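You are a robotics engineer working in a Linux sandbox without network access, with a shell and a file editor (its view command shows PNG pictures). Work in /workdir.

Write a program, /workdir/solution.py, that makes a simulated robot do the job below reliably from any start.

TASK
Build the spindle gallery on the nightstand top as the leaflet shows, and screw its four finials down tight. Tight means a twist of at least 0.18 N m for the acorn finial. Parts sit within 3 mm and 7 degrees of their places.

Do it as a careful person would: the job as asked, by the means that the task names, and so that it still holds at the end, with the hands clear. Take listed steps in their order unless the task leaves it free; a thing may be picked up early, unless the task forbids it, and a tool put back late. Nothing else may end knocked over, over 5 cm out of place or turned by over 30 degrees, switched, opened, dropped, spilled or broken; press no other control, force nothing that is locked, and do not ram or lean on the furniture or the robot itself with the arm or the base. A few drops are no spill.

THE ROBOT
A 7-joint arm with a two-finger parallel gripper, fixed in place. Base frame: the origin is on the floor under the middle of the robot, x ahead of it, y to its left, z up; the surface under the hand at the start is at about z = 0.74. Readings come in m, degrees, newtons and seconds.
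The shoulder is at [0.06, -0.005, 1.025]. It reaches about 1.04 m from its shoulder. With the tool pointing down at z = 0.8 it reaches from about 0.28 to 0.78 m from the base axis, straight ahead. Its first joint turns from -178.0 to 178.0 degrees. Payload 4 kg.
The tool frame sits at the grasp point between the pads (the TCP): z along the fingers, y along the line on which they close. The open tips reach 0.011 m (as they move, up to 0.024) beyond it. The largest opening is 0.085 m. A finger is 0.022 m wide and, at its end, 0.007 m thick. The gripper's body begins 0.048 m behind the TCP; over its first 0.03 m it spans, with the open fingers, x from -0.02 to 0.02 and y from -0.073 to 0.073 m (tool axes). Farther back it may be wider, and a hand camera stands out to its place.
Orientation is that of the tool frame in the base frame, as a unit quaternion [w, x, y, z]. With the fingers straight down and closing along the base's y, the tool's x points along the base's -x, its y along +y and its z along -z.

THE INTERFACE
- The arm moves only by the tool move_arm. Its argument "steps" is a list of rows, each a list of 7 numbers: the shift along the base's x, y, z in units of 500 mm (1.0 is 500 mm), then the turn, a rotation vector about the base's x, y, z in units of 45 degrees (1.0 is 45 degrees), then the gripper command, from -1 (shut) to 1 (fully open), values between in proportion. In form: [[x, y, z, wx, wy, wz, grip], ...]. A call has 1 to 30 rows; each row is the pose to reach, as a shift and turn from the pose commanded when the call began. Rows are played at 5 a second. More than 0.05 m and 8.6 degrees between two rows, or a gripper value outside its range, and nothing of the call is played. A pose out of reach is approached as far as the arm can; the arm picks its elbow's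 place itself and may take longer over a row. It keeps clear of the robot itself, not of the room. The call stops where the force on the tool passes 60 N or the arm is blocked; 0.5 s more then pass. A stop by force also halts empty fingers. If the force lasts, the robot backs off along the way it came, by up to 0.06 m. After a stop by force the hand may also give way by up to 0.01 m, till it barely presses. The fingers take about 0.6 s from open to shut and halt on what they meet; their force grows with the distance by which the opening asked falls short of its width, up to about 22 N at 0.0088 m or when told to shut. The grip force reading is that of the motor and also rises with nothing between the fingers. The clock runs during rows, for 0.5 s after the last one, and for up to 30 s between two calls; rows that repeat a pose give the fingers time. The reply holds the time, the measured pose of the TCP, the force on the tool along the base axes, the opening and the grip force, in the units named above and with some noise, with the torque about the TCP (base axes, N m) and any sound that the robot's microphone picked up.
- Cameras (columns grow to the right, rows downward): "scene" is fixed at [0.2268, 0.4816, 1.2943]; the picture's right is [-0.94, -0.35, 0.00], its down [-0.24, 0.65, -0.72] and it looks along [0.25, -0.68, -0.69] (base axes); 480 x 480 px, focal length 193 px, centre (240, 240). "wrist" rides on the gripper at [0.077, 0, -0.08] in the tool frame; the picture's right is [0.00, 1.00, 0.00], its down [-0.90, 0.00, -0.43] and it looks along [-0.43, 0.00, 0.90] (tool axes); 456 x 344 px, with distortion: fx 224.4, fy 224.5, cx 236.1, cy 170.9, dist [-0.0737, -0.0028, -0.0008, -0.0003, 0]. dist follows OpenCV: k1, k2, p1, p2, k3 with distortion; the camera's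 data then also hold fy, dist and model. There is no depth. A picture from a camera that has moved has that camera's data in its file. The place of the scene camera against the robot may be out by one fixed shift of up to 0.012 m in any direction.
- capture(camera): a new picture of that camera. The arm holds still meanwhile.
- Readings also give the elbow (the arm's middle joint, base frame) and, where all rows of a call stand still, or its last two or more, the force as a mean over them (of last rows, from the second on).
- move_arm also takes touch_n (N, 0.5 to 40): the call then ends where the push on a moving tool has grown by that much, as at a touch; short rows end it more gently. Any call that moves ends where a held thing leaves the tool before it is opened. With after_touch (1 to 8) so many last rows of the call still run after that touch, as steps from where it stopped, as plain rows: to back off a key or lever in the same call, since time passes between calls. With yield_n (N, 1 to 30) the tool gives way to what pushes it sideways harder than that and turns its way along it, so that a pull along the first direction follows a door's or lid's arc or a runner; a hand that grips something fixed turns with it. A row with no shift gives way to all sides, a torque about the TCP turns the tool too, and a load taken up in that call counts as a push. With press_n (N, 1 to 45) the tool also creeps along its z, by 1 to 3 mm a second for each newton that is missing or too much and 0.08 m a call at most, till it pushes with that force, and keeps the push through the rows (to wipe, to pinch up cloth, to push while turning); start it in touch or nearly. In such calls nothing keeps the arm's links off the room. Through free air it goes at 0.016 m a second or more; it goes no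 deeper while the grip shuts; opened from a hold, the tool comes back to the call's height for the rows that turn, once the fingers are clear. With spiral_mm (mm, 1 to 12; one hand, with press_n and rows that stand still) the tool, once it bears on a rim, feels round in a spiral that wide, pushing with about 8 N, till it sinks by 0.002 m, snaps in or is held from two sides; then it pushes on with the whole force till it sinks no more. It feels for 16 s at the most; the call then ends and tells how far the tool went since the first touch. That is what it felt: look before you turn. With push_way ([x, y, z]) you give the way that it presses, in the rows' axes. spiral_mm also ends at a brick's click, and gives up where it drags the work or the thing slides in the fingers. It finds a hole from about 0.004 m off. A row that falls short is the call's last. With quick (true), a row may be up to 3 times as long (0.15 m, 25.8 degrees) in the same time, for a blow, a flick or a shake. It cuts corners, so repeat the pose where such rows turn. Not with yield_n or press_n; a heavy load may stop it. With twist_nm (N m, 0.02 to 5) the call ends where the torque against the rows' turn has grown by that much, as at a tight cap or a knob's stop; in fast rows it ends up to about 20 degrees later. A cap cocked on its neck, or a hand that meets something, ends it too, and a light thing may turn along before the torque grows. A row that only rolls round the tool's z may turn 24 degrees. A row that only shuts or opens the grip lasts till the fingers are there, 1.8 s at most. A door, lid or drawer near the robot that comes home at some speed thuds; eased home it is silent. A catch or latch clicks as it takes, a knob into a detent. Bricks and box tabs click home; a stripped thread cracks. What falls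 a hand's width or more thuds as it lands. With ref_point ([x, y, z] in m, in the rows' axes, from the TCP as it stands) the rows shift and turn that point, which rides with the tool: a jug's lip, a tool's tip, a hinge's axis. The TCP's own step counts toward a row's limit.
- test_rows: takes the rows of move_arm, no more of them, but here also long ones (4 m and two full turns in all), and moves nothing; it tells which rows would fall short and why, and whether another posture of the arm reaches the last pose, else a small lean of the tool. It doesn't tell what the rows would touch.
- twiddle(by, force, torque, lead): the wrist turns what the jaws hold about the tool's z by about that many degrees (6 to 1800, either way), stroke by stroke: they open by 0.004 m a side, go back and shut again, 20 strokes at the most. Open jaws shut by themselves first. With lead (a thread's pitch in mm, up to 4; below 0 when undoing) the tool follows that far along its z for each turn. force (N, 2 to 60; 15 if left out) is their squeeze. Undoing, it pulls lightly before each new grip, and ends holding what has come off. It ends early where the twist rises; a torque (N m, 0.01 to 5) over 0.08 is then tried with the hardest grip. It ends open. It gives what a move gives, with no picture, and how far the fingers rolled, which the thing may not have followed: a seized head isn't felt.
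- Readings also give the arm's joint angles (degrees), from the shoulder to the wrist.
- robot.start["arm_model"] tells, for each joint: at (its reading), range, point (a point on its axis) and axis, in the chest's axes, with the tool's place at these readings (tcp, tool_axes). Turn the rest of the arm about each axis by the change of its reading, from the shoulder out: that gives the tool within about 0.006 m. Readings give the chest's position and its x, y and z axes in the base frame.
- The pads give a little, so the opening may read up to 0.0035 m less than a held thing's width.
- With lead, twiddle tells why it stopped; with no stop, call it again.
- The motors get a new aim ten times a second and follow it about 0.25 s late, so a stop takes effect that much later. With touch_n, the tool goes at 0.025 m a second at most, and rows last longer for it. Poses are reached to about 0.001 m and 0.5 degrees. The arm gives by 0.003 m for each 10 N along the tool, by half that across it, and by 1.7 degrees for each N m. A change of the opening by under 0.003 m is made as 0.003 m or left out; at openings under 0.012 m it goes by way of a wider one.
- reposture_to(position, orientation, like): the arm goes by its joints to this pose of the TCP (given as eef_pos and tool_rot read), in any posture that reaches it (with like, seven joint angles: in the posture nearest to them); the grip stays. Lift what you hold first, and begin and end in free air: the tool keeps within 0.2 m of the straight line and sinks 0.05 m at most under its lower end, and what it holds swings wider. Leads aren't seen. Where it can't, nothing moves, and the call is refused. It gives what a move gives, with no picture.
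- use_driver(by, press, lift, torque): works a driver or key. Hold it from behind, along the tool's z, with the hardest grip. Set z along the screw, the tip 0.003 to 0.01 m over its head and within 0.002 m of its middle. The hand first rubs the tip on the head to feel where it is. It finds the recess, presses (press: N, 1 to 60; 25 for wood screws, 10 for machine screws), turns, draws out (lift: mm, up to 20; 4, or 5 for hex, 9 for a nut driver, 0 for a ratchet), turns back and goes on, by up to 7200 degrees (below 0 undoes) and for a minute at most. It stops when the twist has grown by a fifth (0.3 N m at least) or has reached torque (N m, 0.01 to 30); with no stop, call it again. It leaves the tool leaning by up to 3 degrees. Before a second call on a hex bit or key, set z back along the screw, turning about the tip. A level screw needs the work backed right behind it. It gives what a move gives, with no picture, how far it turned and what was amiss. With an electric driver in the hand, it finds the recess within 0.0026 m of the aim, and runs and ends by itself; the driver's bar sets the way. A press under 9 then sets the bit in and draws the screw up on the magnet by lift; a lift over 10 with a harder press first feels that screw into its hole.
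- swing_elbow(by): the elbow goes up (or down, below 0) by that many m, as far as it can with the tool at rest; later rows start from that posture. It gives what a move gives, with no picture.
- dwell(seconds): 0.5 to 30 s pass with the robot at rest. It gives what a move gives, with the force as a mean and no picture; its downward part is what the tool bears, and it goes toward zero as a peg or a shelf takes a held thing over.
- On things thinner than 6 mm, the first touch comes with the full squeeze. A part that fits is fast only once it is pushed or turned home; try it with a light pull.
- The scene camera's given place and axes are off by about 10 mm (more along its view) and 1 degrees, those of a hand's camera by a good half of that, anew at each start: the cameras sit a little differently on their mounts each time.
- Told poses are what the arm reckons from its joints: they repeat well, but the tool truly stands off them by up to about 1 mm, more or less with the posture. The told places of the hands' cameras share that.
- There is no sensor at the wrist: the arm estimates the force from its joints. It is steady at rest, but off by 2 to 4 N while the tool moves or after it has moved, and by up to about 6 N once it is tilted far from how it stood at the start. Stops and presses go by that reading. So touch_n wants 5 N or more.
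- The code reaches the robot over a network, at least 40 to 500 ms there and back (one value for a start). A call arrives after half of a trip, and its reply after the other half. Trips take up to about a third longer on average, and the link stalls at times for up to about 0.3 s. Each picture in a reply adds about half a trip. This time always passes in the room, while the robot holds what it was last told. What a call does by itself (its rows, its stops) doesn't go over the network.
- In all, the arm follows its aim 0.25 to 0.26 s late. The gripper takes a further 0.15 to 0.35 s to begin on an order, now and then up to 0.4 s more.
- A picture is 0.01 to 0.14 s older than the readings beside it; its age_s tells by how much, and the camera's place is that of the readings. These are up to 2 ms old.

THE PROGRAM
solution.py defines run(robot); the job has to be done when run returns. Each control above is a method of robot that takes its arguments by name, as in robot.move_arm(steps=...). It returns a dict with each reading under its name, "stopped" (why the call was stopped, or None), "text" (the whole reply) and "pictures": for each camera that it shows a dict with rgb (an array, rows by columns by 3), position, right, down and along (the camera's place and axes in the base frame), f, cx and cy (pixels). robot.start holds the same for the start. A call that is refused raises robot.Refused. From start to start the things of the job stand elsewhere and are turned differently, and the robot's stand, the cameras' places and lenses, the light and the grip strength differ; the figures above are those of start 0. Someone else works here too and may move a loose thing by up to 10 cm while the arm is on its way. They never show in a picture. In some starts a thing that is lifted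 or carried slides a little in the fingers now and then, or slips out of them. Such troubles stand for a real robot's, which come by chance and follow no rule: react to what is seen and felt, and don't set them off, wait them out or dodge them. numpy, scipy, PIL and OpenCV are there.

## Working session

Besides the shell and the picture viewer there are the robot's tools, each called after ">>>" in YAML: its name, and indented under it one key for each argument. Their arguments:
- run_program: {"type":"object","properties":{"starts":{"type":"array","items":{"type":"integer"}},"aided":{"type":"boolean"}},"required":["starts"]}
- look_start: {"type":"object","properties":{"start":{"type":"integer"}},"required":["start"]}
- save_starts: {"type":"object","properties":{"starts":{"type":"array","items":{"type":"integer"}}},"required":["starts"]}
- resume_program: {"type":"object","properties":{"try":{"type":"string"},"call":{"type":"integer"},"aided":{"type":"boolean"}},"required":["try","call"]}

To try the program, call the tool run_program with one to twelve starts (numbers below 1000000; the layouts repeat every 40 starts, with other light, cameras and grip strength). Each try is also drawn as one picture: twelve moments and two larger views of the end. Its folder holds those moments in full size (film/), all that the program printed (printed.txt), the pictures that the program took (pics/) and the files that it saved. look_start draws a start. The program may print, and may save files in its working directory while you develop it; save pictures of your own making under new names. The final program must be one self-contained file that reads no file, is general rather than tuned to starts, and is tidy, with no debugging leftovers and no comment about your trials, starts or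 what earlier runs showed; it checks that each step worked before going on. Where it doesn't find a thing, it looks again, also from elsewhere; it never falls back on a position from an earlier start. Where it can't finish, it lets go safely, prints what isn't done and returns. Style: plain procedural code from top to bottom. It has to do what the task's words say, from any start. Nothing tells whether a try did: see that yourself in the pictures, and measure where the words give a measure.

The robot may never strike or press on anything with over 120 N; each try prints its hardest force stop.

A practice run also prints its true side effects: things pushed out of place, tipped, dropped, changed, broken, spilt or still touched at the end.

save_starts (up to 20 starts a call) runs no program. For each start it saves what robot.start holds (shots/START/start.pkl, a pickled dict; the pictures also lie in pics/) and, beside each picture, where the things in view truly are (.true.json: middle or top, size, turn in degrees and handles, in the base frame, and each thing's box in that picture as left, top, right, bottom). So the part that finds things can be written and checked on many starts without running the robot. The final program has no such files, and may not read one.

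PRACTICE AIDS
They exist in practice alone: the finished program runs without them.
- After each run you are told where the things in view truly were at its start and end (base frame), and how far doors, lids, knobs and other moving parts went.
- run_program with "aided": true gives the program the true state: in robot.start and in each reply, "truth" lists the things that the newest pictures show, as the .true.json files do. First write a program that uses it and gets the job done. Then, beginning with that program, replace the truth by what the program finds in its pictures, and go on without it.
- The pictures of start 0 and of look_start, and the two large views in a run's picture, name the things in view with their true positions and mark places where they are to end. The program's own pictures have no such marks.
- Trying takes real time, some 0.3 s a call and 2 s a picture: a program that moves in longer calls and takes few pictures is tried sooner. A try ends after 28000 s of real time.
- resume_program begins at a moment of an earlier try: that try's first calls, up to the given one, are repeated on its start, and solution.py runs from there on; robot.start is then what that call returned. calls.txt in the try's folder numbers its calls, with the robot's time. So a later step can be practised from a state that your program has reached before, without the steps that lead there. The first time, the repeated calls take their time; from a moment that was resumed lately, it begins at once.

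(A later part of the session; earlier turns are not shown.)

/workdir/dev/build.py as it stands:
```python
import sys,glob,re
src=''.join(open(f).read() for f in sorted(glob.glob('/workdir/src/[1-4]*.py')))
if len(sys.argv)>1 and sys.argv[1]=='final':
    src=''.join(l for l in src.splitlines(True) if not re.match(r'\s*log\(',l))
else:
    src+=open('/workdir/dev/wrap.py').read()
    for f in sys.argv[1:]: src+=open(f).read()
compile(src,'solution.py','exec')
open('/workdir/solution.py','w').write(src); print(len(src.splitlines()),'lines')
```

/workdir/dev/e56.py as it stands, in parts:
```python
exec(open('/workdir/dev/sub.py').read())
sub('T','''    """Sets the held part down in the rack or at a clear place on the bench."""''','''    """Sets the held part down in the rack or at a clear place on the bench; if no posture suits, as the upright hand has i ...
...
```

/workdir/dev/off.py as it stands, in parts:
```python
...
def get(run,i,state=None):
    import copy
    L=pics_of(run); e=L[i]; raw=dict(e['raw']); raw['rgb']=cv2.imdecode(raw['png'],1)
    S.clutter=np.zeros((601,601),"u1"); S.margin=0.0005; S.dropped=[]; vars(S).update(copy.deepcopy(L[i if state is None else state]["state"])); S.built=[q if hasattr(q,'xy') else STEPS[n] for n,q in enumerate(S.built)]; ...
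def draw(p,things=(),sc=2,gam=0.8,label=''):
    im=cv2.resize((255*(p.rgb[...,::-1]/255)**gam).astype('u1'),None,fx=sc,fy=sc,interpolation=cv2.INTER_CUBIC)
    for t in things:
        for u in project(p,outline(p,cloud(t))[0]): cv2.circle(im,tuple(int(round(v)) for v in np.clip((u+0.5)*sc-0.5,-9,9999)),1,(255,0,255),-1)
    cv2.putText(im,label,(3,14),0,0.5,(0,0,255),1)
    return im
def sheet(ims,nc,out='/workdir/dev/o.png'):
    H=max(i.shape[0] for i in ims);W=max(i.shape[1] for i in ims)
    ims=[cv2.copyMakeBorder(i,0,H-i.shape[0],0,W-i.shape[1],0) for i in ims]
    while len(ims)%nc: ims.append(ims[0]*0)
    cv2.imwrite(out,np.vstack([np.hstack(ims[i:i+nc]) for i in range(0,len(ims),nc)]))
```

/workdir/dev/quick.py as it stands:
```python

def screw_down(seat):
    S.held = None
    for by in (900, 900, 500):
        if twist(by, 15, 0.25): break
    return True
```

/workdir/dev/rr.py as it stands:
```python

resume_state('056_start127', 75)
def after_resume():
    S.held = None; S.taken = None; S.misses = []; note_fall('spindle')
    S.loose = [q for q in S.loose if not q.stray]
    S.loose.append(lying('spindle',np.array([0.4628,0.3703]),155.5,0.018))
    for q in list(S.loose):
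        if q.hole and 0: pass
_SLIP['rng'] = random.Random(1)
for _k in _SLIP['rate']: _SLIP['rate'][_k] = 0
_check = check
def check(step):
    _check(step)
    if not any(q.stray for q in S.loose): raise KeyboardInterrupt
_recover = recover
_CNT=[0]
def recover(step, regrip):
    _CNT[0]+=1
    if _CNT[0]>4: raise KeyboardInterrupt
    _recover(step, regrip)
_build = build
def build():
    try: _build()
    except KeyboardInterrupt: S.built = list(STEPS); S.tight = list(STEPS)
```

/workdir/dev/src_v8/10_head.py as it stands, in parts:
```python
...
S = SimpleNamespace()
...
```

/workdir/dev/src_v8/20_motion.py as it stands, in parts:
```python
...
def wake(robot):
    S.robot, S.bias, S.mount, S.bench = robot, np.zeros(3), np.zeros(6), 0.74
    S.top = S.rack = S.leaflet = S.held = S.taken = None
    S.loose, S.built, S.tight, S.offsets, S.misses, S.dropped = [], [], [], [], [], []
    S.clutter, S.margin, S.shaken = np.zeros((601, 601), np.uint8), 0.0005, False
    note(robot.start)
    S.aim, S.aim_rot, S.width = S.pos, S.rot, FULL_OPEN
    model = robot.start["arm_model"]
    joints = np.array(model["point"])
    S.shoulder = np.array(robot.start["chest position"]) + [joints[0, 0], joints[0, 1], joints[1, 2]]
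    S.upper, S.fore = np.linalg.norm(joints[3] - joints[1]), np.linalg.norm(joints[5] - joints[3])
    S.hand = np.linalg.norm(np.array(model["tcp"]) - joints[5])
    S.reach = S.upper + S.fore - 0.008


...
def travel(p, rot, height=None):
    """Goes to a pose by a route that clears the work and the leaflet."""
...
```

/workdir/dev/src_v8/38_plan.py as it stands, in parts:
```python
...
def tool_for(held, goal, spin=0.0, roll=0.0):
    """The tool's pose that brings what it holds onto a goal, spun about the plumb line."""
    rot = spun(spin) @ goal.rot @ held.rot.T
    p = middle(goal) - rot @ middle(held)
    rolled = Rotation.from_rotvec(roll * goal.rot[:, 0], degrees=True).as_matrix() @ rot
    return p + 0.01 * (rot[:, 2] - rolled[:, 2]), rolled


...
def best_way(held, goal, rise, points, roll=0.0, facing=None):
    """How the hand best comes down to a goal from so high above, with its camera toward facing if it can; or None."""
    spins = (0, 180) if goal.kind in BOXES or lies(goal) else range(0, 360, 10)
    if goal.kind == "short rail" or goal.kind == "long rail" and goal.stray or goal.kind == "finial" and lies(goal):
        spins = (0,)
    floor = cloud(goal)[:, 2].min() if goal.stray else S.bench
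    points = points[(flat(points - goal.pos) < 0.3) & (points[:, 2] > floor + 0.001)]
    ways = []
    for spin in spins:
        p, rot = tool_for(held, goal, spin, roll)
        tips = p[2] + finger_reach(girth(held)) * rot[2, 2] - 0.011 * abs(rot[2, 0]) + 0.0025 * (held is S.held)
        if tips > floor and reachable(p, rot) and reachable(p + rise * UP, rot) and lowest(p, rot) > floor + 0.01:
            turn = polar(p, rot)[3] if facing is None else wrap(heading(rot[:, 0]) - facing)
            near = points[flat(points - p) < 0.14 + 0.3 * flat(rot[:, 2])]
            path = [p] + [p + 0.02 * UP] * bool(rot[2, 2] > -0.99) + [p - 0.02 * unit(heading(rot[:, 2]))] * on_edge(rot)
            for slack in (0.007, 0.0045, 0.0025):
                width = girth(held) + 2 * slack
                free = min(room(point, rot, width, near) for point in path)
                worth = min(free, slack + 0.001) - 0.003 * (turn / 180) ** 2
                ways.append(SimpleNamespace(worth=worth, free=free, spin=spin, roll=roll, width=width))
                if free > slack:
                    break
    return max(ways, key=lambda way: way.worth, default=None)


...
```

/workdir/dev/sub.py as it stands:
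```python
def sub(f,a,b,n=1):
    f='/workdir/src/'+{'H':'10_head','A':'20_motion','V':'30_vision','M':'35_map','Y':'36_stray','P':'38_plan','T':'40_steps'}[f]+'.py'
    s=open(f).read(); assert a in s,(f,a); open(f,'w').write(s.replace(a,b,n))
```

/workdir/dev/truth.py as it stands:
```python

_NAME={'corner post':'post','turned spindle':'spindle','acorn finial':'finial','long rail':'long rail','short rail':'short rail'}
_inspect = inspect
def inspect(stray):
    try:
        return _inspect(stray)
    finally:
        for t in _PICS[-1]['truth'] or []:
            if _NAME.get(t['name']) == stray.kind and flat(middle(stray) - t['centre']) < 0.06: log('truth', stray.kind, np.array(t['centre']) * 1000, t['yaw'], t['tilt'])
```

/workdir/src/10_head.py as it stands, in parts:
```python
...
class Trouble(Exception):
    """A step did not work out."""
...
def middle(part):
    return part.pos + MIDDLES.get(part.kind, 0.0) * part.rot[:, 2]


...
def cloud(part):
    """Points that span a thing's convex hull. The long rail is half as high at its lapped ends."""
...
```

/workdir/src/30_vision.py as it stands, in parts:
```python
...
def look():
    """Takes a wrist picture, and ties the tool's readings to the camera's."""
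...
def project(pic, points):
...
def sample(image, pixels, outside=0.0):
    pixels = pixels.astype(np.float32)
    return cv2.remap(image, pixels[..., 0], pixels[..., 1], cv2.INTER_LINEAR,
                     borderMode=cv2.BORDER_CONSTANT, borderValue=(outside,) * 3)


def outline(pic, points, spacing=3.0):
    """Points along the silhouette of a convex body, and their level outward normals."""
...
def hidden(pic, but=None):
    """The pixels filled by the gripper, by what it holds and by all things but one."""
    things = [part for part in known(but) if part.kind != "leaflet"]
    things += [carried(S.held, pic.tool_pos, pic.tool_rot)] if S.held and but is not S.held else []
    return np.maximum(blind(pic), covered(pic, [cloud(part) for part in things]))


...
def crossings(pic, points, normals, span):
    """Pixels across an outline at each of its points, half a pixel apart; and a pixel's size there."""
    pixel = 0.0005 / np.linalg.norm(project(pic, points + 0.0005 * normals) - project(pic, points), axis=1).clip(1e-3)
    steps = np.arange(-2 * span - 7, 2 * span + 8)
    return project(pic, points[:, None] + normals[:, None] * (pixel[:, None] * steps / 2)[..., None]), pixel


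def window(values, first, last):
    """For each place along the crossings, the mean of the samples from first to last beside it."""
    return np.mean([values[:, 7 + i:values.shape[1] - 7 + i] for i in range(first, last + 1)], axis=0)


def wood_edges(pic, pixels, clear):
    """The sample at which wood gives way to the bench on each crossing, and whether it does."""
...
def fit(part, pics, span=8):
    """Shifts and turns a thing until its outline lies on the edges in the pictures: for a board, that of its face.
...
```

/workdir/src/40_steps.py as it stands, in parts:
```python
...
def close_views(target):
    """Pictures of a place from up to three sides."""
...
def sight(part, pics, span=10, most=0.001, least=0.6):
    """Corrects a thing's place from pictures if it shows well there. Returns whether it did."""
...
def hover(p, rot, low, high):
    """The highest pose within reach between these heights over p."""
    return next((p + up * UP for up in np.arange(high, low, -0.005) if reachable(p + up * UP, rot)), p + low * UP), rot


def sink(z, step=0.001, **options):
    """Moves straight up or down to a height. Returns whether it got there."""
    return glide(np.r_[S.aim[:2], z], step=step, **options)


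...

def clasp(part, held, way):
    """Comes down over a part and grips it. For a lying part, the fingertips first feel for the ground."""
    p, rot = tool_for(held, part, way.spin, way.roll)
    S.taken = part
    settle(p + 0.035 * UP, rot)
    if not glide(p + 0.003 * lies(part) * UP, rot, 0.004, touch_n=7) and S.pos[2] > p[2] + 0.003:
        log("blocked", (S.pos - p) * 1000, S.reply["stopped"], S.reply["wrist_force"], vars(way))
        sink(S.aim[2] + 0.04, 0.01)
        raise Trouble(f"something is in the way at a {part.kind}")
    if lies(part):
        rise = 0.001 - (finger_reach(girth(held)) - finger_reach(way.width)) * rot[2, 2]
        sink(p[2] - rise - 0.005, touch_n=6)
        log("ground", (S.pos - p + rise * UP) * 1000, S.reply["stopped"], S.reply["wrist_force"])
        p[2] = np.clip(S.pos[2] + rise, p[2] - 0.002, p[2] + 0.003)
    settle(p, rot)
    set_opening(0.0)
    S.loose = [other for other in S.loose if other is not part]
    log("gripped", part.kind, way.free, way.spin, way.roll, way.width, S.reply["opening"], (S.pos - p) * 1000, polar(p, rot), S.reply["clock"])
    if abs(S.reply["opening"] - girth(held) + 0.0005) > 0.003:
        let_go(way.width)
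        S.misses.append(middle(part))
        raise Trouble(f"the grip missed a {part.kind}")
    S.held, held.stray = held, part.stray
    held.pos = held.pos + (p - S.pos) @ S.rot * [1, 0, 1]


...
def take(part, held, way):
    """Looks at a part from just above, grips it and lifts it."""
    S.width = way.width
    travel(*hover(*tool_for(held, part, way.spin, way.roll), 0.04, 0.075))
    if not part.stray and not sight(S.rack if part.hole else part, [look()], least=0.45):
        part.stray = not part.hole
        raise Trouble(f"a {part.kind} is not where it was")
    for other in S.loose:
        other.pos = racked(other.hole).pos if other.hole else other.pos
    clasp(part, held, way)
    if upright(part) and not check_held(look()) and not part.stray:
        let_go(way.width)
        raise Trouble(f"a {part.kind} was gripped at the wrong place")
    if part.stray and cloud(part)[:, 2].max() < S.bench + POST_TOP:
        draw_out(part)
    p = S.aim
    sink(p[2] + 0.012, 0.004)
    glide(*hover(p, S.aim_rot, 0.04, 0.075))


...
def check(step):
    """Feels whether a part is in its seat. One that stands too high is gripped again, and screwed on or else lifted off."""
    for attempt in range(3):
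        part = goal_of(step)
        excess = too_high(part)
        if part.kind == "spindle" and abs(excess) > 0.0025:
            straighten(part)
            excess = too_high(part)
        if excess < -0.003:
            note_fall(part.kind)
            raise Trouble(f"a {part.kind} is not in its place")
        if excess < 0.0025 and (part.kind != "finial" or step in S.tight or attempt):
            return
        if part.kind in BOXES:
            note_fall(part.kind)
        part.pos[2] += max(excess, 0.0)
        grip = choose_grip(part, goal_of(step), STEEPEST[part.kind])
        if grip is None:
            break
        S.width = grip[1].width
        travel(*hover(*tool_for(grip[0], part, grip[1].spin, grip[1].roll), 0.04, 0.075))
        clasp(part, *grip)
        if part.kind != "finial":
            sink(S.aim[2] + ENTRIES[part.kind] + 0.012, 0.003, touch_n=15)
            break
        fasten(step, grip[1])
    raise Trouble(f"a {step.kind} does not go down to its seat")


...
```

View /workdir/dev/o.png

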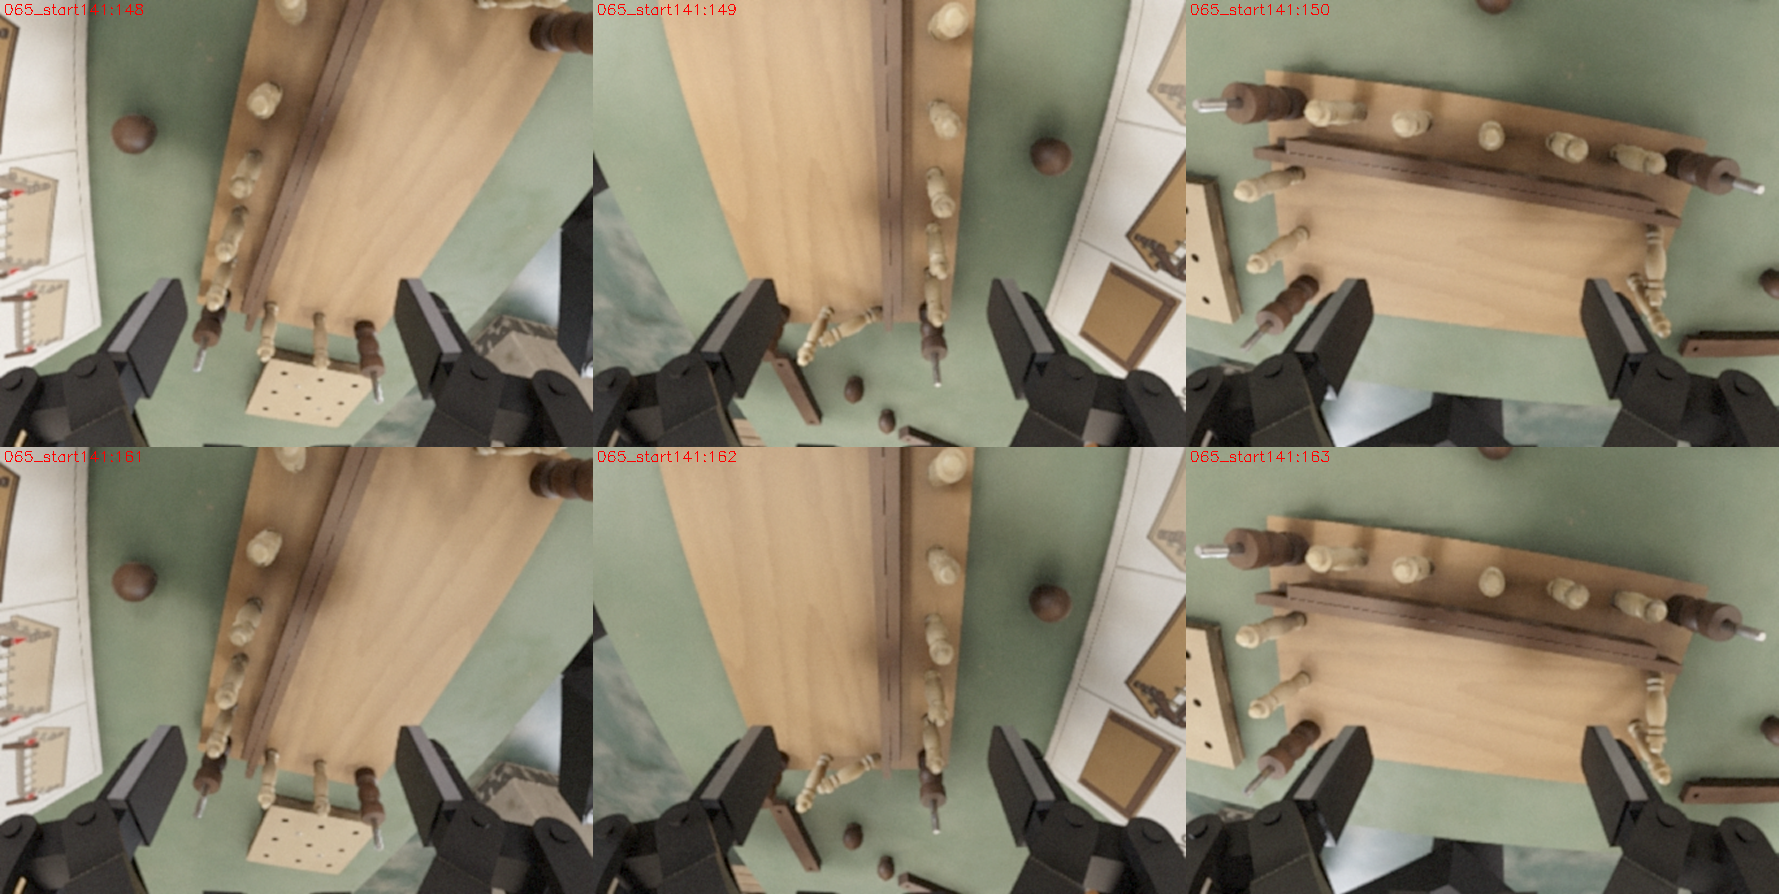

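```bash
cd /workdir; python3 - <<'E'
exec(open('/workdir/dev/sub.py').read())
sub('Y','return p + 0.01 * (rot[:, 2] - rolled[:, 2]), rolled','return p + 0.018 * (rot[:, 2] - rolled[:, 2]), rolled') if 'return p + 0.01 * (rot[:, 2] - rolled' in open('/workdir/src/36_stray.py').read() else sub('P','return p + 0.01 * (rot[:, 2] - rolled[:, 2]), rolled','return p + 0.018 * (rot[:, 2] - rolled[:, 2]), rolled')
sub('P','''        p, rot = tool_for(held, goal, spin, roll)
        tips =''','''        p, rot = tool_for(held, goal, spin, roll)
        if goal.stray and sum(np.linalg.norm(p - block) < 0.006 for block in S.blocks) > 1:
            continue
        tips =''')
sub('T','''        sink(S.aim[2] + 0.04, 0.01)
        raise Trouble(f"something is in the way''','''        S.blocks.append(p)
        sink(S.aim[2] + 0.04, 0.01)
        raise Trouble(f"something is in the way''')
sub('A','S.loose, S.built, S.tight, S.offsets, S.misses, S.dropped = [], [], [], [], [], []','S.loose, S.built, S.tight, S.offsets, S.misses, S.blocks, S.dropped = [], [], [], [], [], [], []')
E
sed -i 's/S.margin=0.0005; S.dropped=\[\];/S.margin=0.0005; S.dropped=[]; S.blocks=[];/' dev/off.py
cat dev/mk1.sh; cat dev/mkr.sh; cat dev/wrap.py; grep -n "" runs/065_start141/calls.txt | sed -n '930,975p' | cut -c1-120
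```

```text
#!/bin/bash
# mk1.sh RUN PIC KIND : resume, stop when no stray part is left
cat > /workdir/dev/rr.py <<EOF

resume_state('$1', $2)
def after_resume():
    S.held = None; S.taken = None; S.misses = []; note_fall('$3')
    S.loose = [q for q in S.loose if not q.stray]
    for q in list(S.loose):
        if q.hole and ${4:-0}: pass
_SLIP['rng'] = random.Random(1)
for _k in _SLIP['rate']: _SLIP['rate'][_k] = 0
_check = check
def check(step):
    _check(step)
    if not any(q.stray for q in S.loose): raise KeyboardInterrupt
_recover = recover
_CNT=[0]
def recover(step, regrip):
    _CNT[0]+=1
    if _CNT[0]>4: raise KeyboardInterrupt
    _recover(step, regrip)
_build = build
def build():
    try: _build()
    except KeyboardInterrupt: S.built = list(STEPS); S.tight = list(STEPS)
EOF
cd /workdir; python3 dev/build.py dev/truth.py dev/quick.py dev/slip.py dev/rr.py
#!/bin/bash
# mkr.sh RUN PIC KIND [nslip]
cat > /workdir/dev/rr.py <<EOF

resume_state('$1', $2)
def after_resume():
    S.held = None; S.taken = None; S.misses = []; note_fall('$3')
    S.loose = [q for q in S.loose if not q.stray]
_SLIP['rng'] = random.Random(1)
for _k in _SLIP['rate']: _SLIP['rate'][_k] = 0
_check = check
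_LEFT = [${4:-1}]
def check(step):
    _check(step)
    if step.kind == '$3' and not any(q.kind == '$3' for q in S.loose) and len([s for s in S.built if s.kind == '$3']) == COUNTS['$3'] - 1:
        S.built.append(step); log('KIND DONE'); raise KeyboardInterrupt
_build = build
def build():
    try: _build()
    except KeyboardInterrupt: S.built = list(STEPS); S.tight = list(STEPS)
EOF
cd /workdir; python3 dev/build.py dev/truth.py dev/quick.py dev/slip.py dev/rr.py


import pickle, time, traceback
np.set_printoptions(precision=2, suppress=True, linewidth=220)
_LINES, _PICS, _N, _JOINTS = [], [], [0], []
def _fmt(a):
    if isinstance(a, (float, np.floating)): return '%.3g' % a if abs(a) < 100 else '%.1f' % a
    if isinstance(a, (list, tuple)): return '(' + ' '.join(_fmt(b) for b in a) + ')'
    return str(a).split('; the commanded')[0].replace('the force on the tool changed by as much as was asked','TOUCH')
def log(*a):
    _LINES.append('[c%d p%d] ' % (_N[0], len(_PICS) - 1) + ' '.join(_fmt(b) for b in a))
class _Robot:
    def __init__(self, robot): self.r = robot; self.start = robot.start; self.Refused = robot.Refused
    def __getattr__(self, name):
        def call(**k):
            r = getattr(self.r, name)(**k); _N[0] += 1
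            if name == 'capture':
                raw = dict(r['pictures'][k['camera']]); ok, raw['png'] = cv2.imencode('.png', raw.pop('rgb'))
                import copy
                _PICS.append(dict(raw=raw, truth=r.get('truth'), opening=S.reply['opening'], call=_N[0], state=copy.deepcopy({n: v for n, v in vars(S).items() if n not in ('robot', 'reply', 'surface', 'clutter')}), surface=getattr(S, 'surface', None), clutter=S.clutter))
            elif r.get('stopped') and 'touch_n' not in k and name != 'twiddle': log('STOP', r['stopped'])
            if 'joint angles' in r: _JOINTS.append((_N[0], name, r['joint angles'], r.get('elbow'), r['eef_pos']))
            extra = [l for l in r.get('text', '').split('\n') if 'sound' in l or 'hear' in l or 'thud' in l or 'crack' in l or 'click' in l]
            if extra: log('SOUND', extra)
            return r
        return call
def resume_state(run, index):
    global find_top, survey
    first = survey
    def find_top():
        global survey
        e = pickle.load(open('/workdir/runs/%s/pics.pkl' % run, 'rb'))[index]
        keep = {n: getattr(S, n) for n in ('pos', 'rot', 'aim', 'aim_rot')}
        vars(S).update(e['state']); vars(S).update(keep); S.surface = e['surface']; S.clutter = e.get('clutter', S.clutter); S.bias = np.zeros(3)
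        S.built = [q if hasattr(q, 'xy') else STEPS[n] for n, q in enumerate(S.built)]
        if 'after_resume' in globals(): after_resume()
        look()
        def survey():
            global survey
            survey = first
_run = run
def run(robot):
    t0 = time.process_time()
    try:
        _run(_Robot(robot))
    except Exception:
        log(traceback.format_exc()); print(traceback.format_exc()[-600:])
    log('END', S.reply['clock'], 'cpu', time.process_time() - t0)
    open('log.txt', 'w').write('\n'.join(_LINES) + '\n')
    open('joints.txt', 'w').write('\n'.join(_fmt(j) for j in _JOINTS))
    pickle.dump(_PICS, open('pics.pkl', 'wb'))
    print(len(S.built), 'built;', sum('TROUBLE' in l for l in _LINES), 'troubles;', _LINES[-1])
930:930 1951.2 s capture
931:931 1953.8 s move_arm
932:932 1953.9 s capture
933:933 1956.5 s move_arm
934:934 1956.6 s capture
935:935 1959.2 s move_arm
936:936 1959.3 s capture
937:937 1961.8 s move_arm
938:938 1961.8 s capture
939:939 1963.9 s move_arm
940:940 1963.9 s capture
941:941 1966.4 s move_arm
942:942 1966.4 s capture
943:943 1968.8 s move_arm
944:944 1968.9 s capture
945:945 1971.5 s move_arm
946:946 1971.6 s capture
947:947 2000.8 s move_arm
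948:948 2000.8 s capture
949:949 2005.8 s move_arm
950:950 2008.2 s move_arm
951:951 2008.3 s capture
952:952 2012.5 s move_arm
953:953 2012.7 s capture
954:954 2033.2 s move_arm
955:955 2034.4 s move_arm
956:956 2035.2 s move_arm
957:957 2036.0 s move_arm
958:958 2038.3 s move_arm
959:959 2039.9 s move_arm
960:960 2044.9 s move_arm
961:961 2045.0 s capture
962:962 2047.6 s move_arm
963:963 2047.7 s capture
964:964 2050.3 s move_arm
965:965 2050.4 s capture
966:966 2053.0 s move_arm
967:967 2053.1 s capture
968:968 2055.8 s move_arm
969:969 2055.8 s capture
970:970 2058.5 s move_arm
971:971 2058.6 s capture
972:972 2060.6 s move_arm
973:973 2060.7 s capture
974:974 2063.3 s move_arm
975:975 2063.4 s capture
```

```bash
cd /workdir; sed -n '795,800p' runs/065_start141/calls.txt; dev/mkr.sh 065_start141 139 'long rail'
```

```text
795 1569.1 s move_arm
796 1573.1 s move_arm
797 1574.2 s move_arm
798 1580.2 s move_arm
799 1580.3 s capture
800 1582.8 s move_arm
1903 lines
```

>>> resume_program:
  try: "065_start141"
  call: 797
  aided: true

```text
start 141: the program ran to its end; ended at 3502 s after 835 calls; force stops 0; side effects: none; picture: runs/066_start141/film.png
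truly, at the start (base frame, m): nightstand top middle [0.364, 0.421, 0.787], turned -45.0 degrees; corner post middle [0.563, 0.306, 0.765], turned 91.0 degrees; corner post middle [0.609, 0.327, 0.765], turned 85.0 degrees; corner post middle [0.447, 0.079, 0.765], turned -4.0 degrees; corner post middle [0.586, 0.252, 0.765], turned 17.0 degrees; turned spindle middle [0.053, 0.576, 0.783], turned -45.0 degrees; turned spindle middle [0.085, 0.545, 0.783], turned -45.0 degrees; turned spindle middle [0.085, 0.608, 0.783], turned -45.0 degrees; turned spindle middle [0.116, 0.576, 0.783], turned -45.0 degrees; turned spindle middle [0.148, 0.545, 0.783], turned -45.0 degrees; turned spindle middle [0.116, 0.64, 0.783], turned -45.0 degrees; turned spindle middle [0.148, 0.608, 0.783], turned -45.0 degrees; turned spindle middle [0.18, 0.576, 0.783], turned -45.0 degrees; long rail middle [0.247, 0.333, 0.748], turned 125.0 degrees; short rail middle [0.513, 0.142, 0.748], turned 138.0 degrees; short rail middle [0.78, 0.151, 0.748], turned 0.0 degrees
truly, at the end (base frame, m): nightstand top middle [0.364, 0.421, 0.787], turned -45.0 degrees; corner post middle [0.512, 0.377, 0.783], turned 50.0 degrees; corner post middle [0.218, 0.465, 0.783], turned -126.0 degrees; corner post middle [0.41, 0.274, 0.783], turned -83.0 degrees; corner post middle [0.32, 0.567, 0.783], turned 88.0 degrees; turned spindle middle [0.415, 0.472, 0.783], turned -54.0 degrees; turned spindle middle [0.443, 0.309, 0.783], turned 65.0 degrees; turned spindle middle [0.352, 0.535, 0.783], turned -37.0 degrees; turned spindle middle [0.285, 0.533, 0.783], turned -59.0 degrees; turned spindle middle [0.447, 0.44, 0.783], turned -46.0 degrees; turned spindle middle [0.384, 0.504, 0.783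], turned -55.0 degrees; turned spindle middle [0.477, 0.343, 0.783], turned -108.0 degrees; turned spindle middle [0.252, 0.499, 0.783], turned -69.0 degrees; turned spindle middle [0.479, 0.409, 0.783], turned -138.0 degrees; long rail middle [0.416, 0.472, 0.816], turned 135.0 degrees; short rail middle [0.513, 0.142, 0.748], turned 138.0 degrees
Trouble: no long rail is to be found.
Trouble: a spindle no longer stands in its hole.
Trouble: a long rail is not where it was.
Trouble: a long rail is not where it was.
Trouble: a long rail is not where it was.
Trouble: a long rail slipped out of the fingers.
Trouble: a long rail is not where it was.
20 built; 7 troubles; [c835 p142] END 3502.3 cpu 109.3
```

```bash
cd /workdir; grep -v -E "height|straighten|probe|leaflet" runs/066_start141/log.txt | cut -c1-220 | head -120
```

```text
[c1 p0] STEP long rail (0 0.072) 0 1574.2
[c1 p0] TROUBLE no long rail is to be found 
[c1 p0] STEP long rail (0 0.072) 1 1574.2
[c21 p10] found long rail [391.9  450.92 769.03] 0.49  stray
[c21 p10] truth spindle [440. 305. 784.] 71 169
[c21 p10] truth spindle [460. 327. 778.] -76 52
[c21 p10] truth long rail [390. 453. 769.] 134.0 90
[c21 p10] survey {'post': 0, 'spindle': 0, 'long rail': 0, 'short rail': 0, 'finial': 0}
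[c28 p13] inspect long rail [390.7  452.92 769.03] 133.9 0.513  3
[c28 p13] truth long rail [390. 453. 769.] 134.0 90
[c39 p13] gripped long rail 0.00304 0 -12 0.021 0.0164 [-0.44 -0.41  1.51] [  0.57  59.88   0.8   73.98  -0.   -12.  ] 1679.3
[c39 p13] draw out [-0.  0.  0.]
[c45 p13] put down long rail None [-0.16  0.38 -0.89] [  0.68  26.51   0.78 -12.64  -0.     0.  ] 0.0837 stopped in row 15: TOUCH
[c49 p14] sight long rail 0.97 0.378 [1.49 1.33] 0.423
[c49 p14] underside 90 True
[c57 p14] gripped long rail 0.0777 0 0 0.03 0.016 [0.22 0.15 0.18] [  0.68  26.66   0.78 -12.37  25.     0.  ] 1717.4
[c57 p14] draw out [0. 0. 0.]
[c63 p14] put down long rail None [0.22 0.47 0.64] [  0.69   6.97   0.78  24.64  18.3  -44.81] 0.00136 stopped in row 12: TOUCH
[c75 p17] inspect long rail [691.1   59.92 748.03] 13.8 0.769  3
[c75 p17] truth long rail [691.  61. 748.] 14 0
[c80 p17] gripped long rail 0.0288 0 0 0.036 0.0221 [0.05 0.14 0.38] [ 0.69  6.15  0.77  7.52 -0.    0.  ] 1766.6
[c81 p18] in hand [-0.71  0.98  0.  ] [-60.08  -0.    26.88] [217.64  67.94]
[c81 p18] draw out [0. 0. 0.]
[c87 p18] put down long rail None [ 0.83 -0.24 -0.1 ] [ 0.7   5.38  0.77  8.29 -0.    0.  ] 0.0337 stopped in row 14: TOUCH
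[c91 p19] sight long rail 0.944 0.286 [ 0.56 -0.52] -0.379
[c91 p19] underside 180 False
[c98 p22] sight top 0.986 0.149 [-0.06 -0.37] -0.396
[c206 p22] TROUBLE a spindle no longer stands in its hole 
[c206 p22] STEP spindle (0.135 0.024) 0 2097.8
[c226 p32] truth spindle [443. 309. 783.] 65 180
[c226 p32] truth spindle [456. 338. 764.] -75 90
[c226 p32] survey {'post': 0, 'spindle': 1, 'long rail': 0, 'short rail': 0, 'finial': 0}
[c260 p48] found spindle [455.7  337.02 764.53] 0.6 lying stray
[c260 p48] truth spindle [443. 309. 783.] 65 180
[c260 p48] truth spindle [456. 338. 764.] -75 90
[c260 p48] survey {'post': 0, 'spindle': 0, 'long rail': 0, 'short rail': 0, 'finial': 0}
[c267 p51] inspect spindle [455.7  337.82 764.53] 14.7 0.757 lying 3
[c267 p51] truth spindle [443. 309. 783.] 65 180
[c267 p51] truth spindle [456. 338. 764.] -75 90
[c272 p51] ground [-0.5   0.12 -0.06] stopped in row 10: TOUCH (3.1 -3.2 0)
[c275 p51] gripped spindle 0.00568 0 0 0.022 0.0128 [-0.    0.12 -0.59] [  0.53  40.1    0.79 -25.43 -20.     0.  ] 2234.6
[c275 p51] draw out [0. 0. 0.]
[c281 p52] sight rack 0.957 0 [0.16 1.04] 0.124
[c293 p52] put down spindle (-0.045 -0.045) [-0.56  1.18  1.92] [  0.51  85.97   0.79 -71.09  70.     0.  ] 0.0149 stopped in row 19: TOUCH
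[c305 p53] sight rack 1 0 [-0.22 -1.1 ] -0.176
[c312 p53] gripped spindle 0.0222 40 0 0.027 0.0132 [0.67 1.12 0.38] [ 0.52 83.72  0.81  1.28 -0.    0.  ] 2311.8
[c317 p55] sight top 1 0 [ 0.35 -0.08] -0.277
[c342 p55] STEP long rail (0 0.072) 2 2361.7
[c349 p58] sight top 1 0.137 [-0.19 -0.59] -0.0271
[c459 p59] sight long rail 0.392 0.299 [-1.23  1.52] -0.992
[c459 p59] TROUBLE a long rail is not where it was 
[c459 p59] STEP long rail (0 0.072) 3 2674.2
[c480 p69] found long rail [695.1   50.72 748.03] 0.703  stray
[c480 p69] truth spindle [443. 309. 783.] 65 180
[c480 p69] truth spindle [477. 343. 783.] -108.0 180
[c480 p69] truth long rail [695.  52. 748.] 14 0
[c480 p69] survey {'post': 0, 'spindle': 0, 'long rail': 0, 'short rail': 0, 'finial': 0}
[c488 p72] inspect long rail [695.1   50.72 748.03] 13.6 0.735  3
[c488 p72] truth long rail [695.  52. 748.] 14 0
[c493 p72] gripped long rail 0.0334 0 0 0.036 0.0221 [0.29 0.21 0.09] [ 0.7   5.35  0.77  8.03 -0.    0.  ] 2743.0
[c494 p73] in hand [-0.42  0.8  -0.  ] [-60.33  -0.    26.59] [217.61  68.6 ]
[c494 p73] draw out [0. 0. 0.]
[c500 p73] put down long rail None [0.63 0.4  0.06] [ 0.7   5.36  0.77  8.03 -0.    0.  ] 0.0334 stopped in row 14: TOUCH
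[c504 p74] sight long rail 0.907 0.369 [0.63 0.18] -0.141
[c504 p74] underside 180 False
[c506 p75] sight long rail 0.342 0.322 [-0.8   1.18] -0.584
[c506 p75] TROUBLE a long rail is not where it was 
[c506 p75] STEP long rail (0 0.072) 4 2768.4
[c527 p85] found long rail [695.1   51.52 748.03] 0.702  stray
[c527 p85] truth spindle [443. 309. 783.] 65 180
[c527 p85] truth spindle [477. 343. 783.] -108.0 180
[c527 p85] truth long rail [695.  52. 748.] 13 0
[c527 p85] survey {'post': 0, 'spindle': 0, 'long rail': 0, 'short rail': 0, 'finial': 0}
[c535 p88] inspect long rail [695.1   50.72 748.03] 13.2 0.741  3
[c535 p88] truth long rail [695.  52. 748.] 13 0
[c540 p88] gripped long rail 0.0337 0 0 0.036 0.0221 [-0.06  0.01  0.34] [ 0.7   5.34  0.77  7.84 -0.    0.  ] 2837.3
[c541 p89] in hand [-1.01  1.    0.  ] [-59.95  -0.    26.84] [217.63  67.58]
[c541 p89] draw out [0. 0. 0.]
[c547 p89] put down long rail None [ 1.06 -0.33 -0.3 ] [ 0.7   5.34  0.77  7.84 -0.    0.  ] 0.034 stopped in row 14: TOUCH
[c551 p90] sight long rail 0.963 0.365 [0.44 0.15] -0.555
[c551 p90] underside 180 False
[c553 p91] sight long rail 0.375 0.311 [-0.58  1.79] -0.622
[c553 p91] TROUBLE a long rail is not where it was 
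[c553 p91] STEP long rail (0 0.072) 5 2863.1
[c574 p101] found long rail [694.7   51.52 748.03] 0.701  stray
[c574 p101] truth spindle [443. 309. 783.] 65 180
[c574 p101] truth spindle [477. 343. 783.] -108.0 180
[c574 p101] truth long rail [695.  52. 748.] 13 0
[c574 p101] survey {'post': 0, 'spindle': 0, 'long rail': 0, 'short rail': 0, 'finial': 0}
[c582 p104] inspect long rail [694.7   50.72 748.03] 12.8 0.744  3
[c582 p104] truth long rail [695.  52. 748.] 13 0
[c588 p104] gripped long rail 0.034 0 0 0.036 0.0221 [0.02 0.28 0.38] [ 0.7   5.31  0.77  7.38 -0.    0.  ] 2932.7
[c589 p105] in hand [-0.62  0.56 -0.  ] [-60.08  -0.    26.89] [217.64  67.94]
[c589 p105] draw out [0. 0. 0.]
[c593 p105] STOP stopped in row 4: the held thing left the tool
[c593 p105] LOST long rail [752.49  64.16 924.32] 0 2938.1
[c593 p105] TROUBLE a long rail slipped out of the fingers 
[c593 p105] STEP long rail (0 0.072) 6 2938.1
[c614 p115] found long rail [719.6   61.92 748.03] 0.702  stray
[c614 p115] truth spindle [443. 309. 783.] 65 180
[c614 p115] truth spindle [477. 343. 783.] -108.0 180
[c614 p115] truth long rail [719.  63. 748.] 17 0
[c614 p115] survey {'post': 0, 'spindle': 0, 'long rail': 0, 'short rail': 0, 'finial': 0}
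[c622 p118] inspect long rail [719.6   61.92 748.03] 16.9 0.783  3
[c622 p118] truth long rail [719.  63. 748.] 17 0
[c627 p118] gripped long rail 0.0252 0 0 0.036 0.0221 [-0.44 -0.1   0.53] [ 0.72  6.34  0.77 10.57 -0.    0.  ] 3005.8
[c628 p119] in hand [-0.93  0.39 -0.  ] [-59.55  -0.    27.03] [217.63  66.53]
[c628 p119] draw out [0. 0. 0.]
[c634 p119] put down long rail None [ 0.97  0.25 -0.4 ] [ 0.7   5.66  0.77 11.25 -0.    0.  ] 0.032 stopped in row 15: TOUCH
[c638 p120] sight long rail 0.917 0.345 [ 0.54 -0.37] 0.00184
[c638 p120] underside 180 False
[c646 p123] sight top 1 0.151 [-0.2  -0.34] -0.413
[c756 p124] sight long rail 0.414 0.292 [-0.93  1.52] -0.432
[c756 p124] TROUBLE a long rail is not where it was 
[c756 p124] STEP long rail (0 0.072) 7 3342.0
[c777 p134] found long rail [695.1   50.72 748.03] 0.711  stray
[c777 p134] truth spindle [443. 309. 783.] 65 180
[c777 p134] truth spindle [477. 343. 783.] -108.0 180
[c777 p134] truth long rail [695.  51. 748.] 17 0
[c777 p134] survey {'post': 0, 'spindle': 0, 'long rail': 0, 'short rail': 0, 'finial': 0}
```

```bash
cd /workdir; cat > /tmp/a.py <<'E'
exec(open('/workdir/dev/off.py').read())
ims=[]
for i in (59,75):
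    p=get('066_start141',i)
    r=[q for q in S.loose if q.kind=='long rail'][0]
    print(fit(r,[p],10))
    im=draw(p,(),2,0.7,str(i))
    mask=hidden(p,r); points,normals=outline(p,cloud(r)); pixels,pixel=crossings(p,points,normals,2)
    clear=window(sample(mask,pixels,1.0),-7,7)==0
    place,found=wood_edges(p,pixels,clear)
    for u,f,c,pl in zip(project(p,points),found,clear[:,4],place):
        col=(255,0,0) if not c else (0,0,255) if not f else (0,255,0) if abs(pl/2-2)<1.2 else (0,255,255)
        cv2.circle(im,tuple(int(v*2+.5) for v in u),1,col,-1)
    ims.append(im)
    red,blue=np.moveaxis(p.tint-S.bench_tint,2,0); ims.append(cv2.resize(np.dstack([np.clip(128+blue*400,0,255),np.clip(128+red*400,0,255),np.clip(128+red*400,0,255)]).astype('u1'),None,fx=2,fy=2))
sheet(ims,2)
E
python3 /tmp/a.py; grep -h "sight \(long rail\|short rail\|post\|finial\|rack\|top\)" runs/0[4-6]*/log.txt | sed 's/ rail/_rail/' | awk '{k=$4; q=$5; n[k]++; if(q<0.45)a[k]++; else if(q<0.6)b[k]++; else if(q<0.75)c[k]++} END{for(k in n) print k,n[k],a[k]+0,b[k]+0,c[k]+0}'
```

```text
(np.float64(0.3916349809885932), 0.00029891906936493)
(np.float64(0.34191176470588236), 0.00032245722644052633)
finial 358 0 3 3
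short_rail 566 0 3 34
long_rail 220 5 0 14
top 1766 10 2 5
post 419 0 3 9
rack 939 0 1 7
```

View /workdir/dev/o.png

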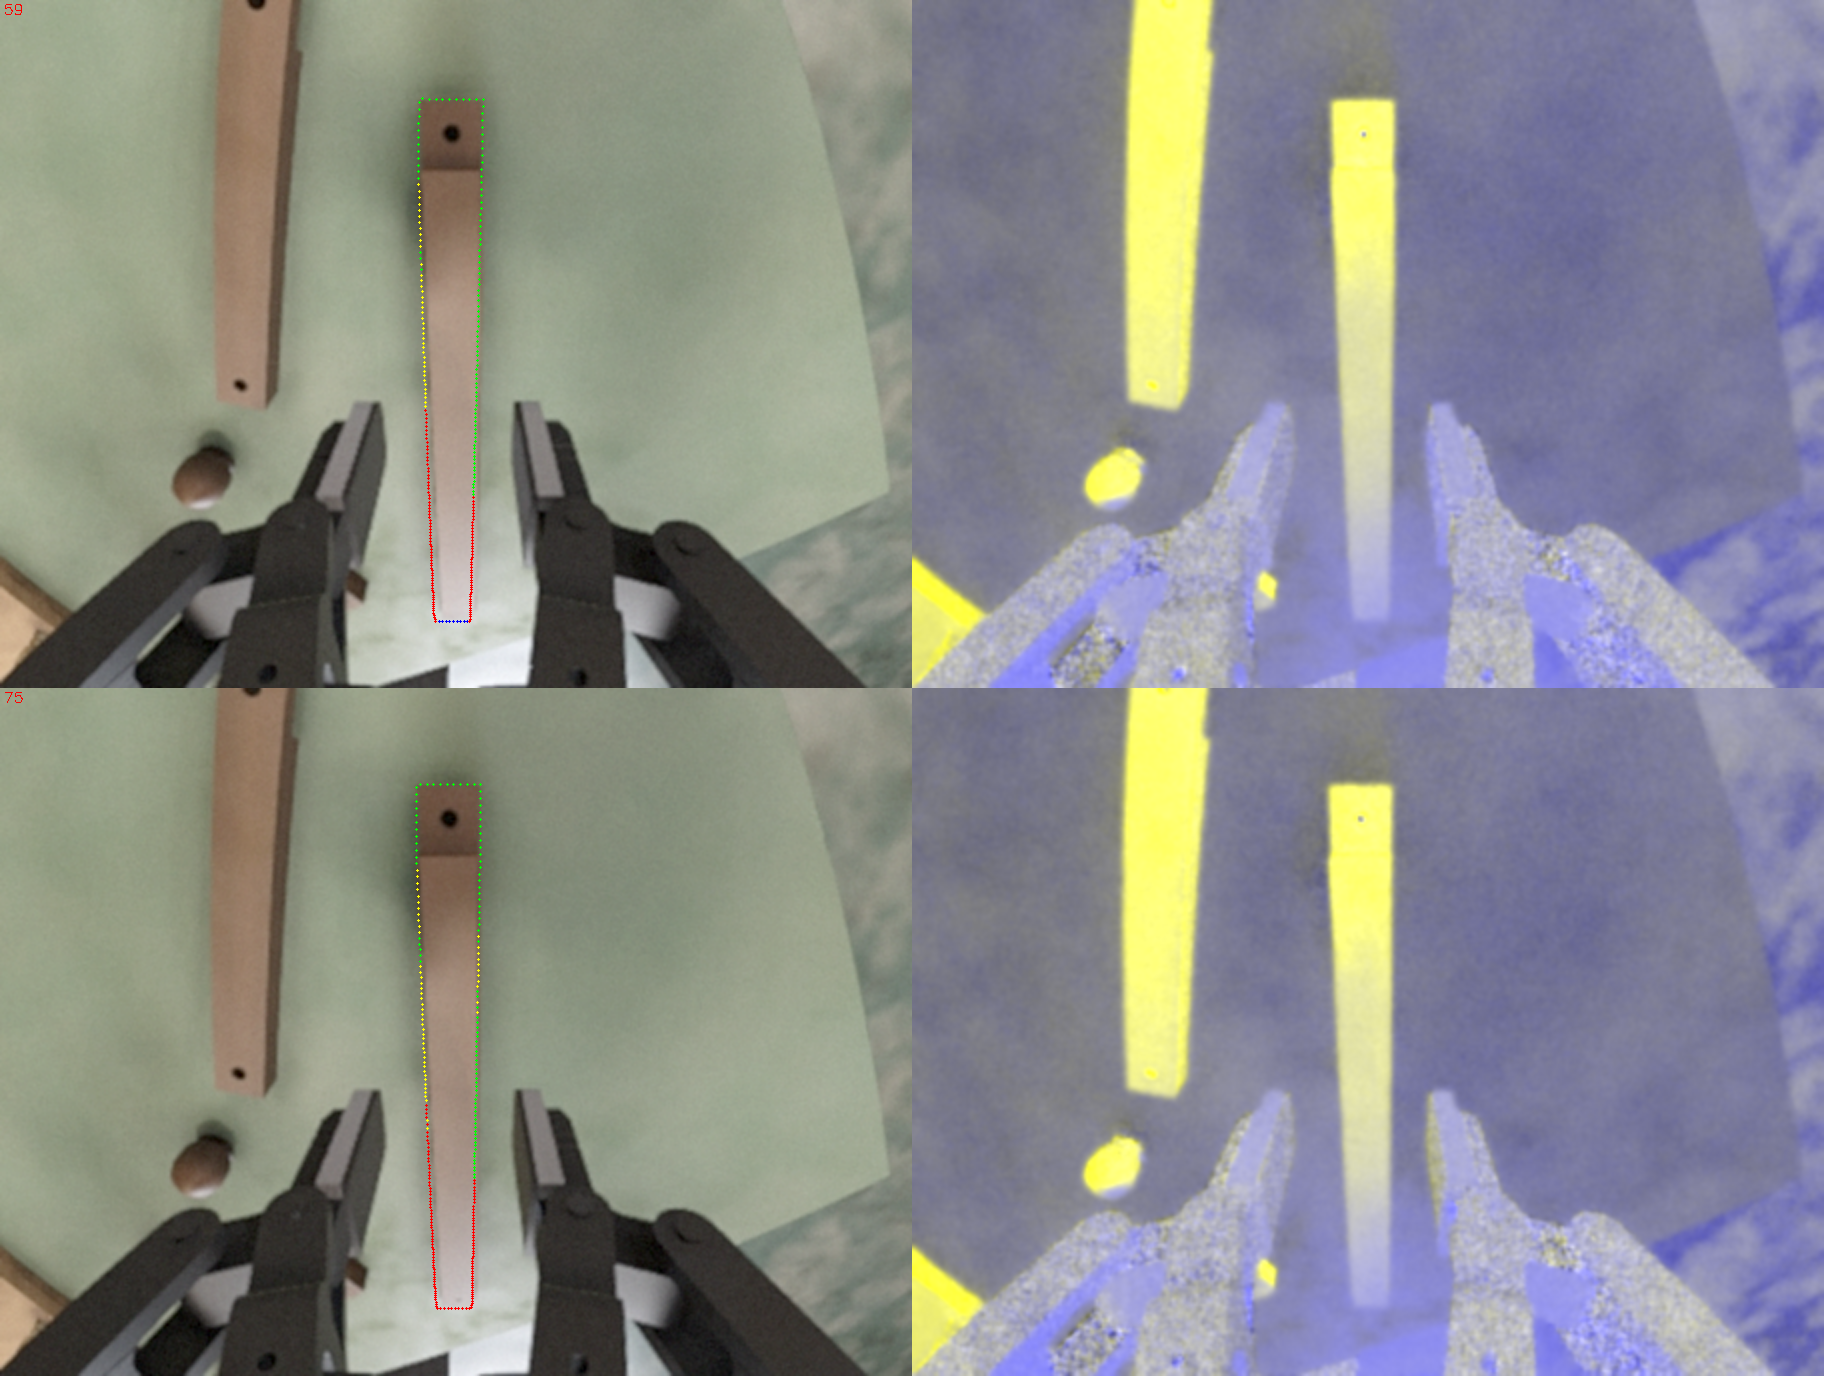

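```bash
cd /workdir; python3 - <<'E'
exec(open('/workdir/dev/sub.py').read())
sub('T','''    """Looks at a part from just above, grips it and lifts it."""
    S.width = way.width
    travel(*hover(*tool_for(held, part, way.spin, way.roll), 0.04, 0.075))
    if not part.stray and not sight(S.rack if part.hole else part, [look()], least=0.45):
        part.stray = not part.hole
        raise Trouble(f"a {part.kind} is not where it was")
''','''    """Looks at a part from just above, or else from round about; then grips it and lifts it."""
    target = S.rack if part.hole else part
    approach(part, held, way)
    if not part.stray and not sight(target, [look()], least=0.45):
        if not sight(target, close_views(middle(target)), least=0.45):
            part.stray = not part.hole
            raise Trouble(f"a {part.kind} is not where it was")
        approach(part, held, way)
''')
sub('T','''def clasp(part, held, way):''','''def approach(part, held, way):
    S.width = way.width
    travel(*hover(*tool_for(held, part, way.spin, way.roll), 0.04, 0.075))


def clasp(part, held, way):''')
sub('T','''        S.width = grip[1].width
        travel(*hover(*tool_for(grip[0], part, grip[1].spin, grip[1].roll), 0.04, 0.075))
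        clasp(part, *grip)''','''        approach(part, *grip)
        clasp(part, *grip)''')
E
python3 dev/build.py; grep -h -B1 -A3 "sight top 0\.[0-5]\|sight top 0 " runs/0[4-6]*/log.txt | cut -c1-150 | head -70
```

```text
1839 lines
[c128 p28] in hand [-0.5   0.4  -0.35] [-20.28  -0.    38.56]
[c132 p29] sight top 0 1000.0 [0. 0.] 0
[c134 p30] sight top 1 5.82 [-4.64 -3.2 ] 1.45
[c134 p30] TROUBLE in put_in the nightstand top is not where it was
[c134 p30] TROUBLE the nightstand top is not where it was 
--
[c155 p40] survey {'post': 0, 'spindle': 0, 'long rail': 0, 'short rail': 0, 'finial': 0}
[c158 p41] sight top 0 1000.0 [0. 0.] 0
[c160 p42] sight top 1 5.66 [-1.9  -2.26] 0.449
[c160 p42] TROUBLE in put_in the nightstand top is not where it was
[c160 p42] TROUBLE the nightstand top is not where it was 
--
[c247 p69] in hand [-0.28  0.29 -0.2 ] [-20.27  -0.    38.62] [247.89 222.74]
[c252 p70] sight top 0 1000.0 [0. 0.] 0
[c254 p71] sight top 1 7.73 [-0.13  0.13] 0.0854
[c254 p71] TROUBLE in put_in the nightstand top does not show where it was
[c254 p71] TROUBLE the nightstand top does not show where it was 
--
[c859 p192] survey {'post': 0, 'spindle': 0, 'long rail': 0, 'short rail': 0, 'finial': 0}
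[c862 p193] sight top 0 1000.0 [0. 0.] 0
[c862 p193] TROUBLE in put_in the nightstand top does not show where it was
[c862 p193] TROUBLE the nightstand top does not show where it was 
[c862 p193] STEP spindle (0.135 -0.024) 2 1745.8
--
[c885 p203] survey {'post': 0, 'spindle': 0, 'long rail': 0, 'short rail': 0, 'finial': 0}
[c888 p204] sight top 0 1000.0 [0. 0.] 0
[c888 p204] TROUBLE in put_in the nightstand top does not show where it was
[c888 p204] TROUBLE the nightstand top does not show where it was 
[c888 p204] STEP spindle (0.135 -0.024) 3 1798.7
--
[c911 p214] survey {'post': 0, 'spindle': 0, 'long rail': 0, 'short rail': 0, 'finial': 0}
[c914 p215] sight top 0 1000.0 [0. 0.] 0
[c914 p215] TROUBLE in put_in the nightstand top does not show where it was
[c914 p215] TROUBLE the nightstand top does not show where it was 
[c914 p215] STEP spindle (0.135 -0.024) 4 1848.8
--
[c937 p225] survey {'post': 0, 'spindle': 0, 'long rail': 0, 'short rail': 0, 'finial': 0}
[c940 p226] sight top 0 1000.0 [0. 0.] 0
[c940 p226] TROUBLE in put_in the nightstand top does not show where it was
[c940 p226] TROUBLE the nightstand top does not show where it was 
[c940 p226] STEP spindle (0.135 -0.024) 5 1901.3
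--
[c963 p236] survey {'post': 0, 'spindle': 0, 'long rail': 0, 'short rail': 0, 'finial': 0}
[c966 p237] sight top 0 1000.0 [0. 0.] 0
[c966 p237] TROUBLE in put_in the nightstand top does not show where it was
[c966 p237] TROUBLE the nightstand top does not show where it was 
[c966 p237] STEP spindle (0.135 -0.024) 6 1951.9
--
[c989 p247] survey {'post': 0, 'spindle': 0, 'long rail': 0, 'short rail': 0, 'finial': 0}
[c992 p248] sight top 0 1000.0 [0. 0.] 0
[c992 p248] TROUBLE in put_in the nightstand top does not show where it was
[c992 p248] TROUBLE the nightstand top does not show where it was 
[c992 p248] STEP spindle (0.135 -0.024) 7 2005.9
--
[c1015 p258] survey {'post': 0, 'spindle': 0, 'long rail': 0, 'short rail': 0, 'finial': 0}
[c1018 p259] sight top 0 1000.0 [0. 0.] 0
[c1018 p259] TROUBLE in put_in the nightstand top does not show where it was
[c1018 p259] TROUBLE the nightstand top does not show where it was 
[c1018 p259] STEP spindle (0.135 -0.024) 8 2056.6
--
[c1269 p238] gripped spindle 0.0222 50 0 0.027 0.0128 [-0.05  0.1   0.12] [ 0.55 51.99  0.81 -2.1  -0.    0.  ] 3113.9
[c1274 p240] sight top 0.552 0.36 [0.39 0.24] -0.194
[c1276 p241] sight top 0.596 0.21 [0.15 0.17] -0.209
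[c1278 p242] sight top 0.711 0 [ 0.02 -0.09] -0.149
[c1284 p242] probe [0. 0.] [-0.38  0.56 -5.23] stopped in row 13: TOUCH (0.9 -1.8 0.5)
[c1289 p242] height 1.01 stopped in row 13: TOUCH (0.6 -1.1 -0.5)
```

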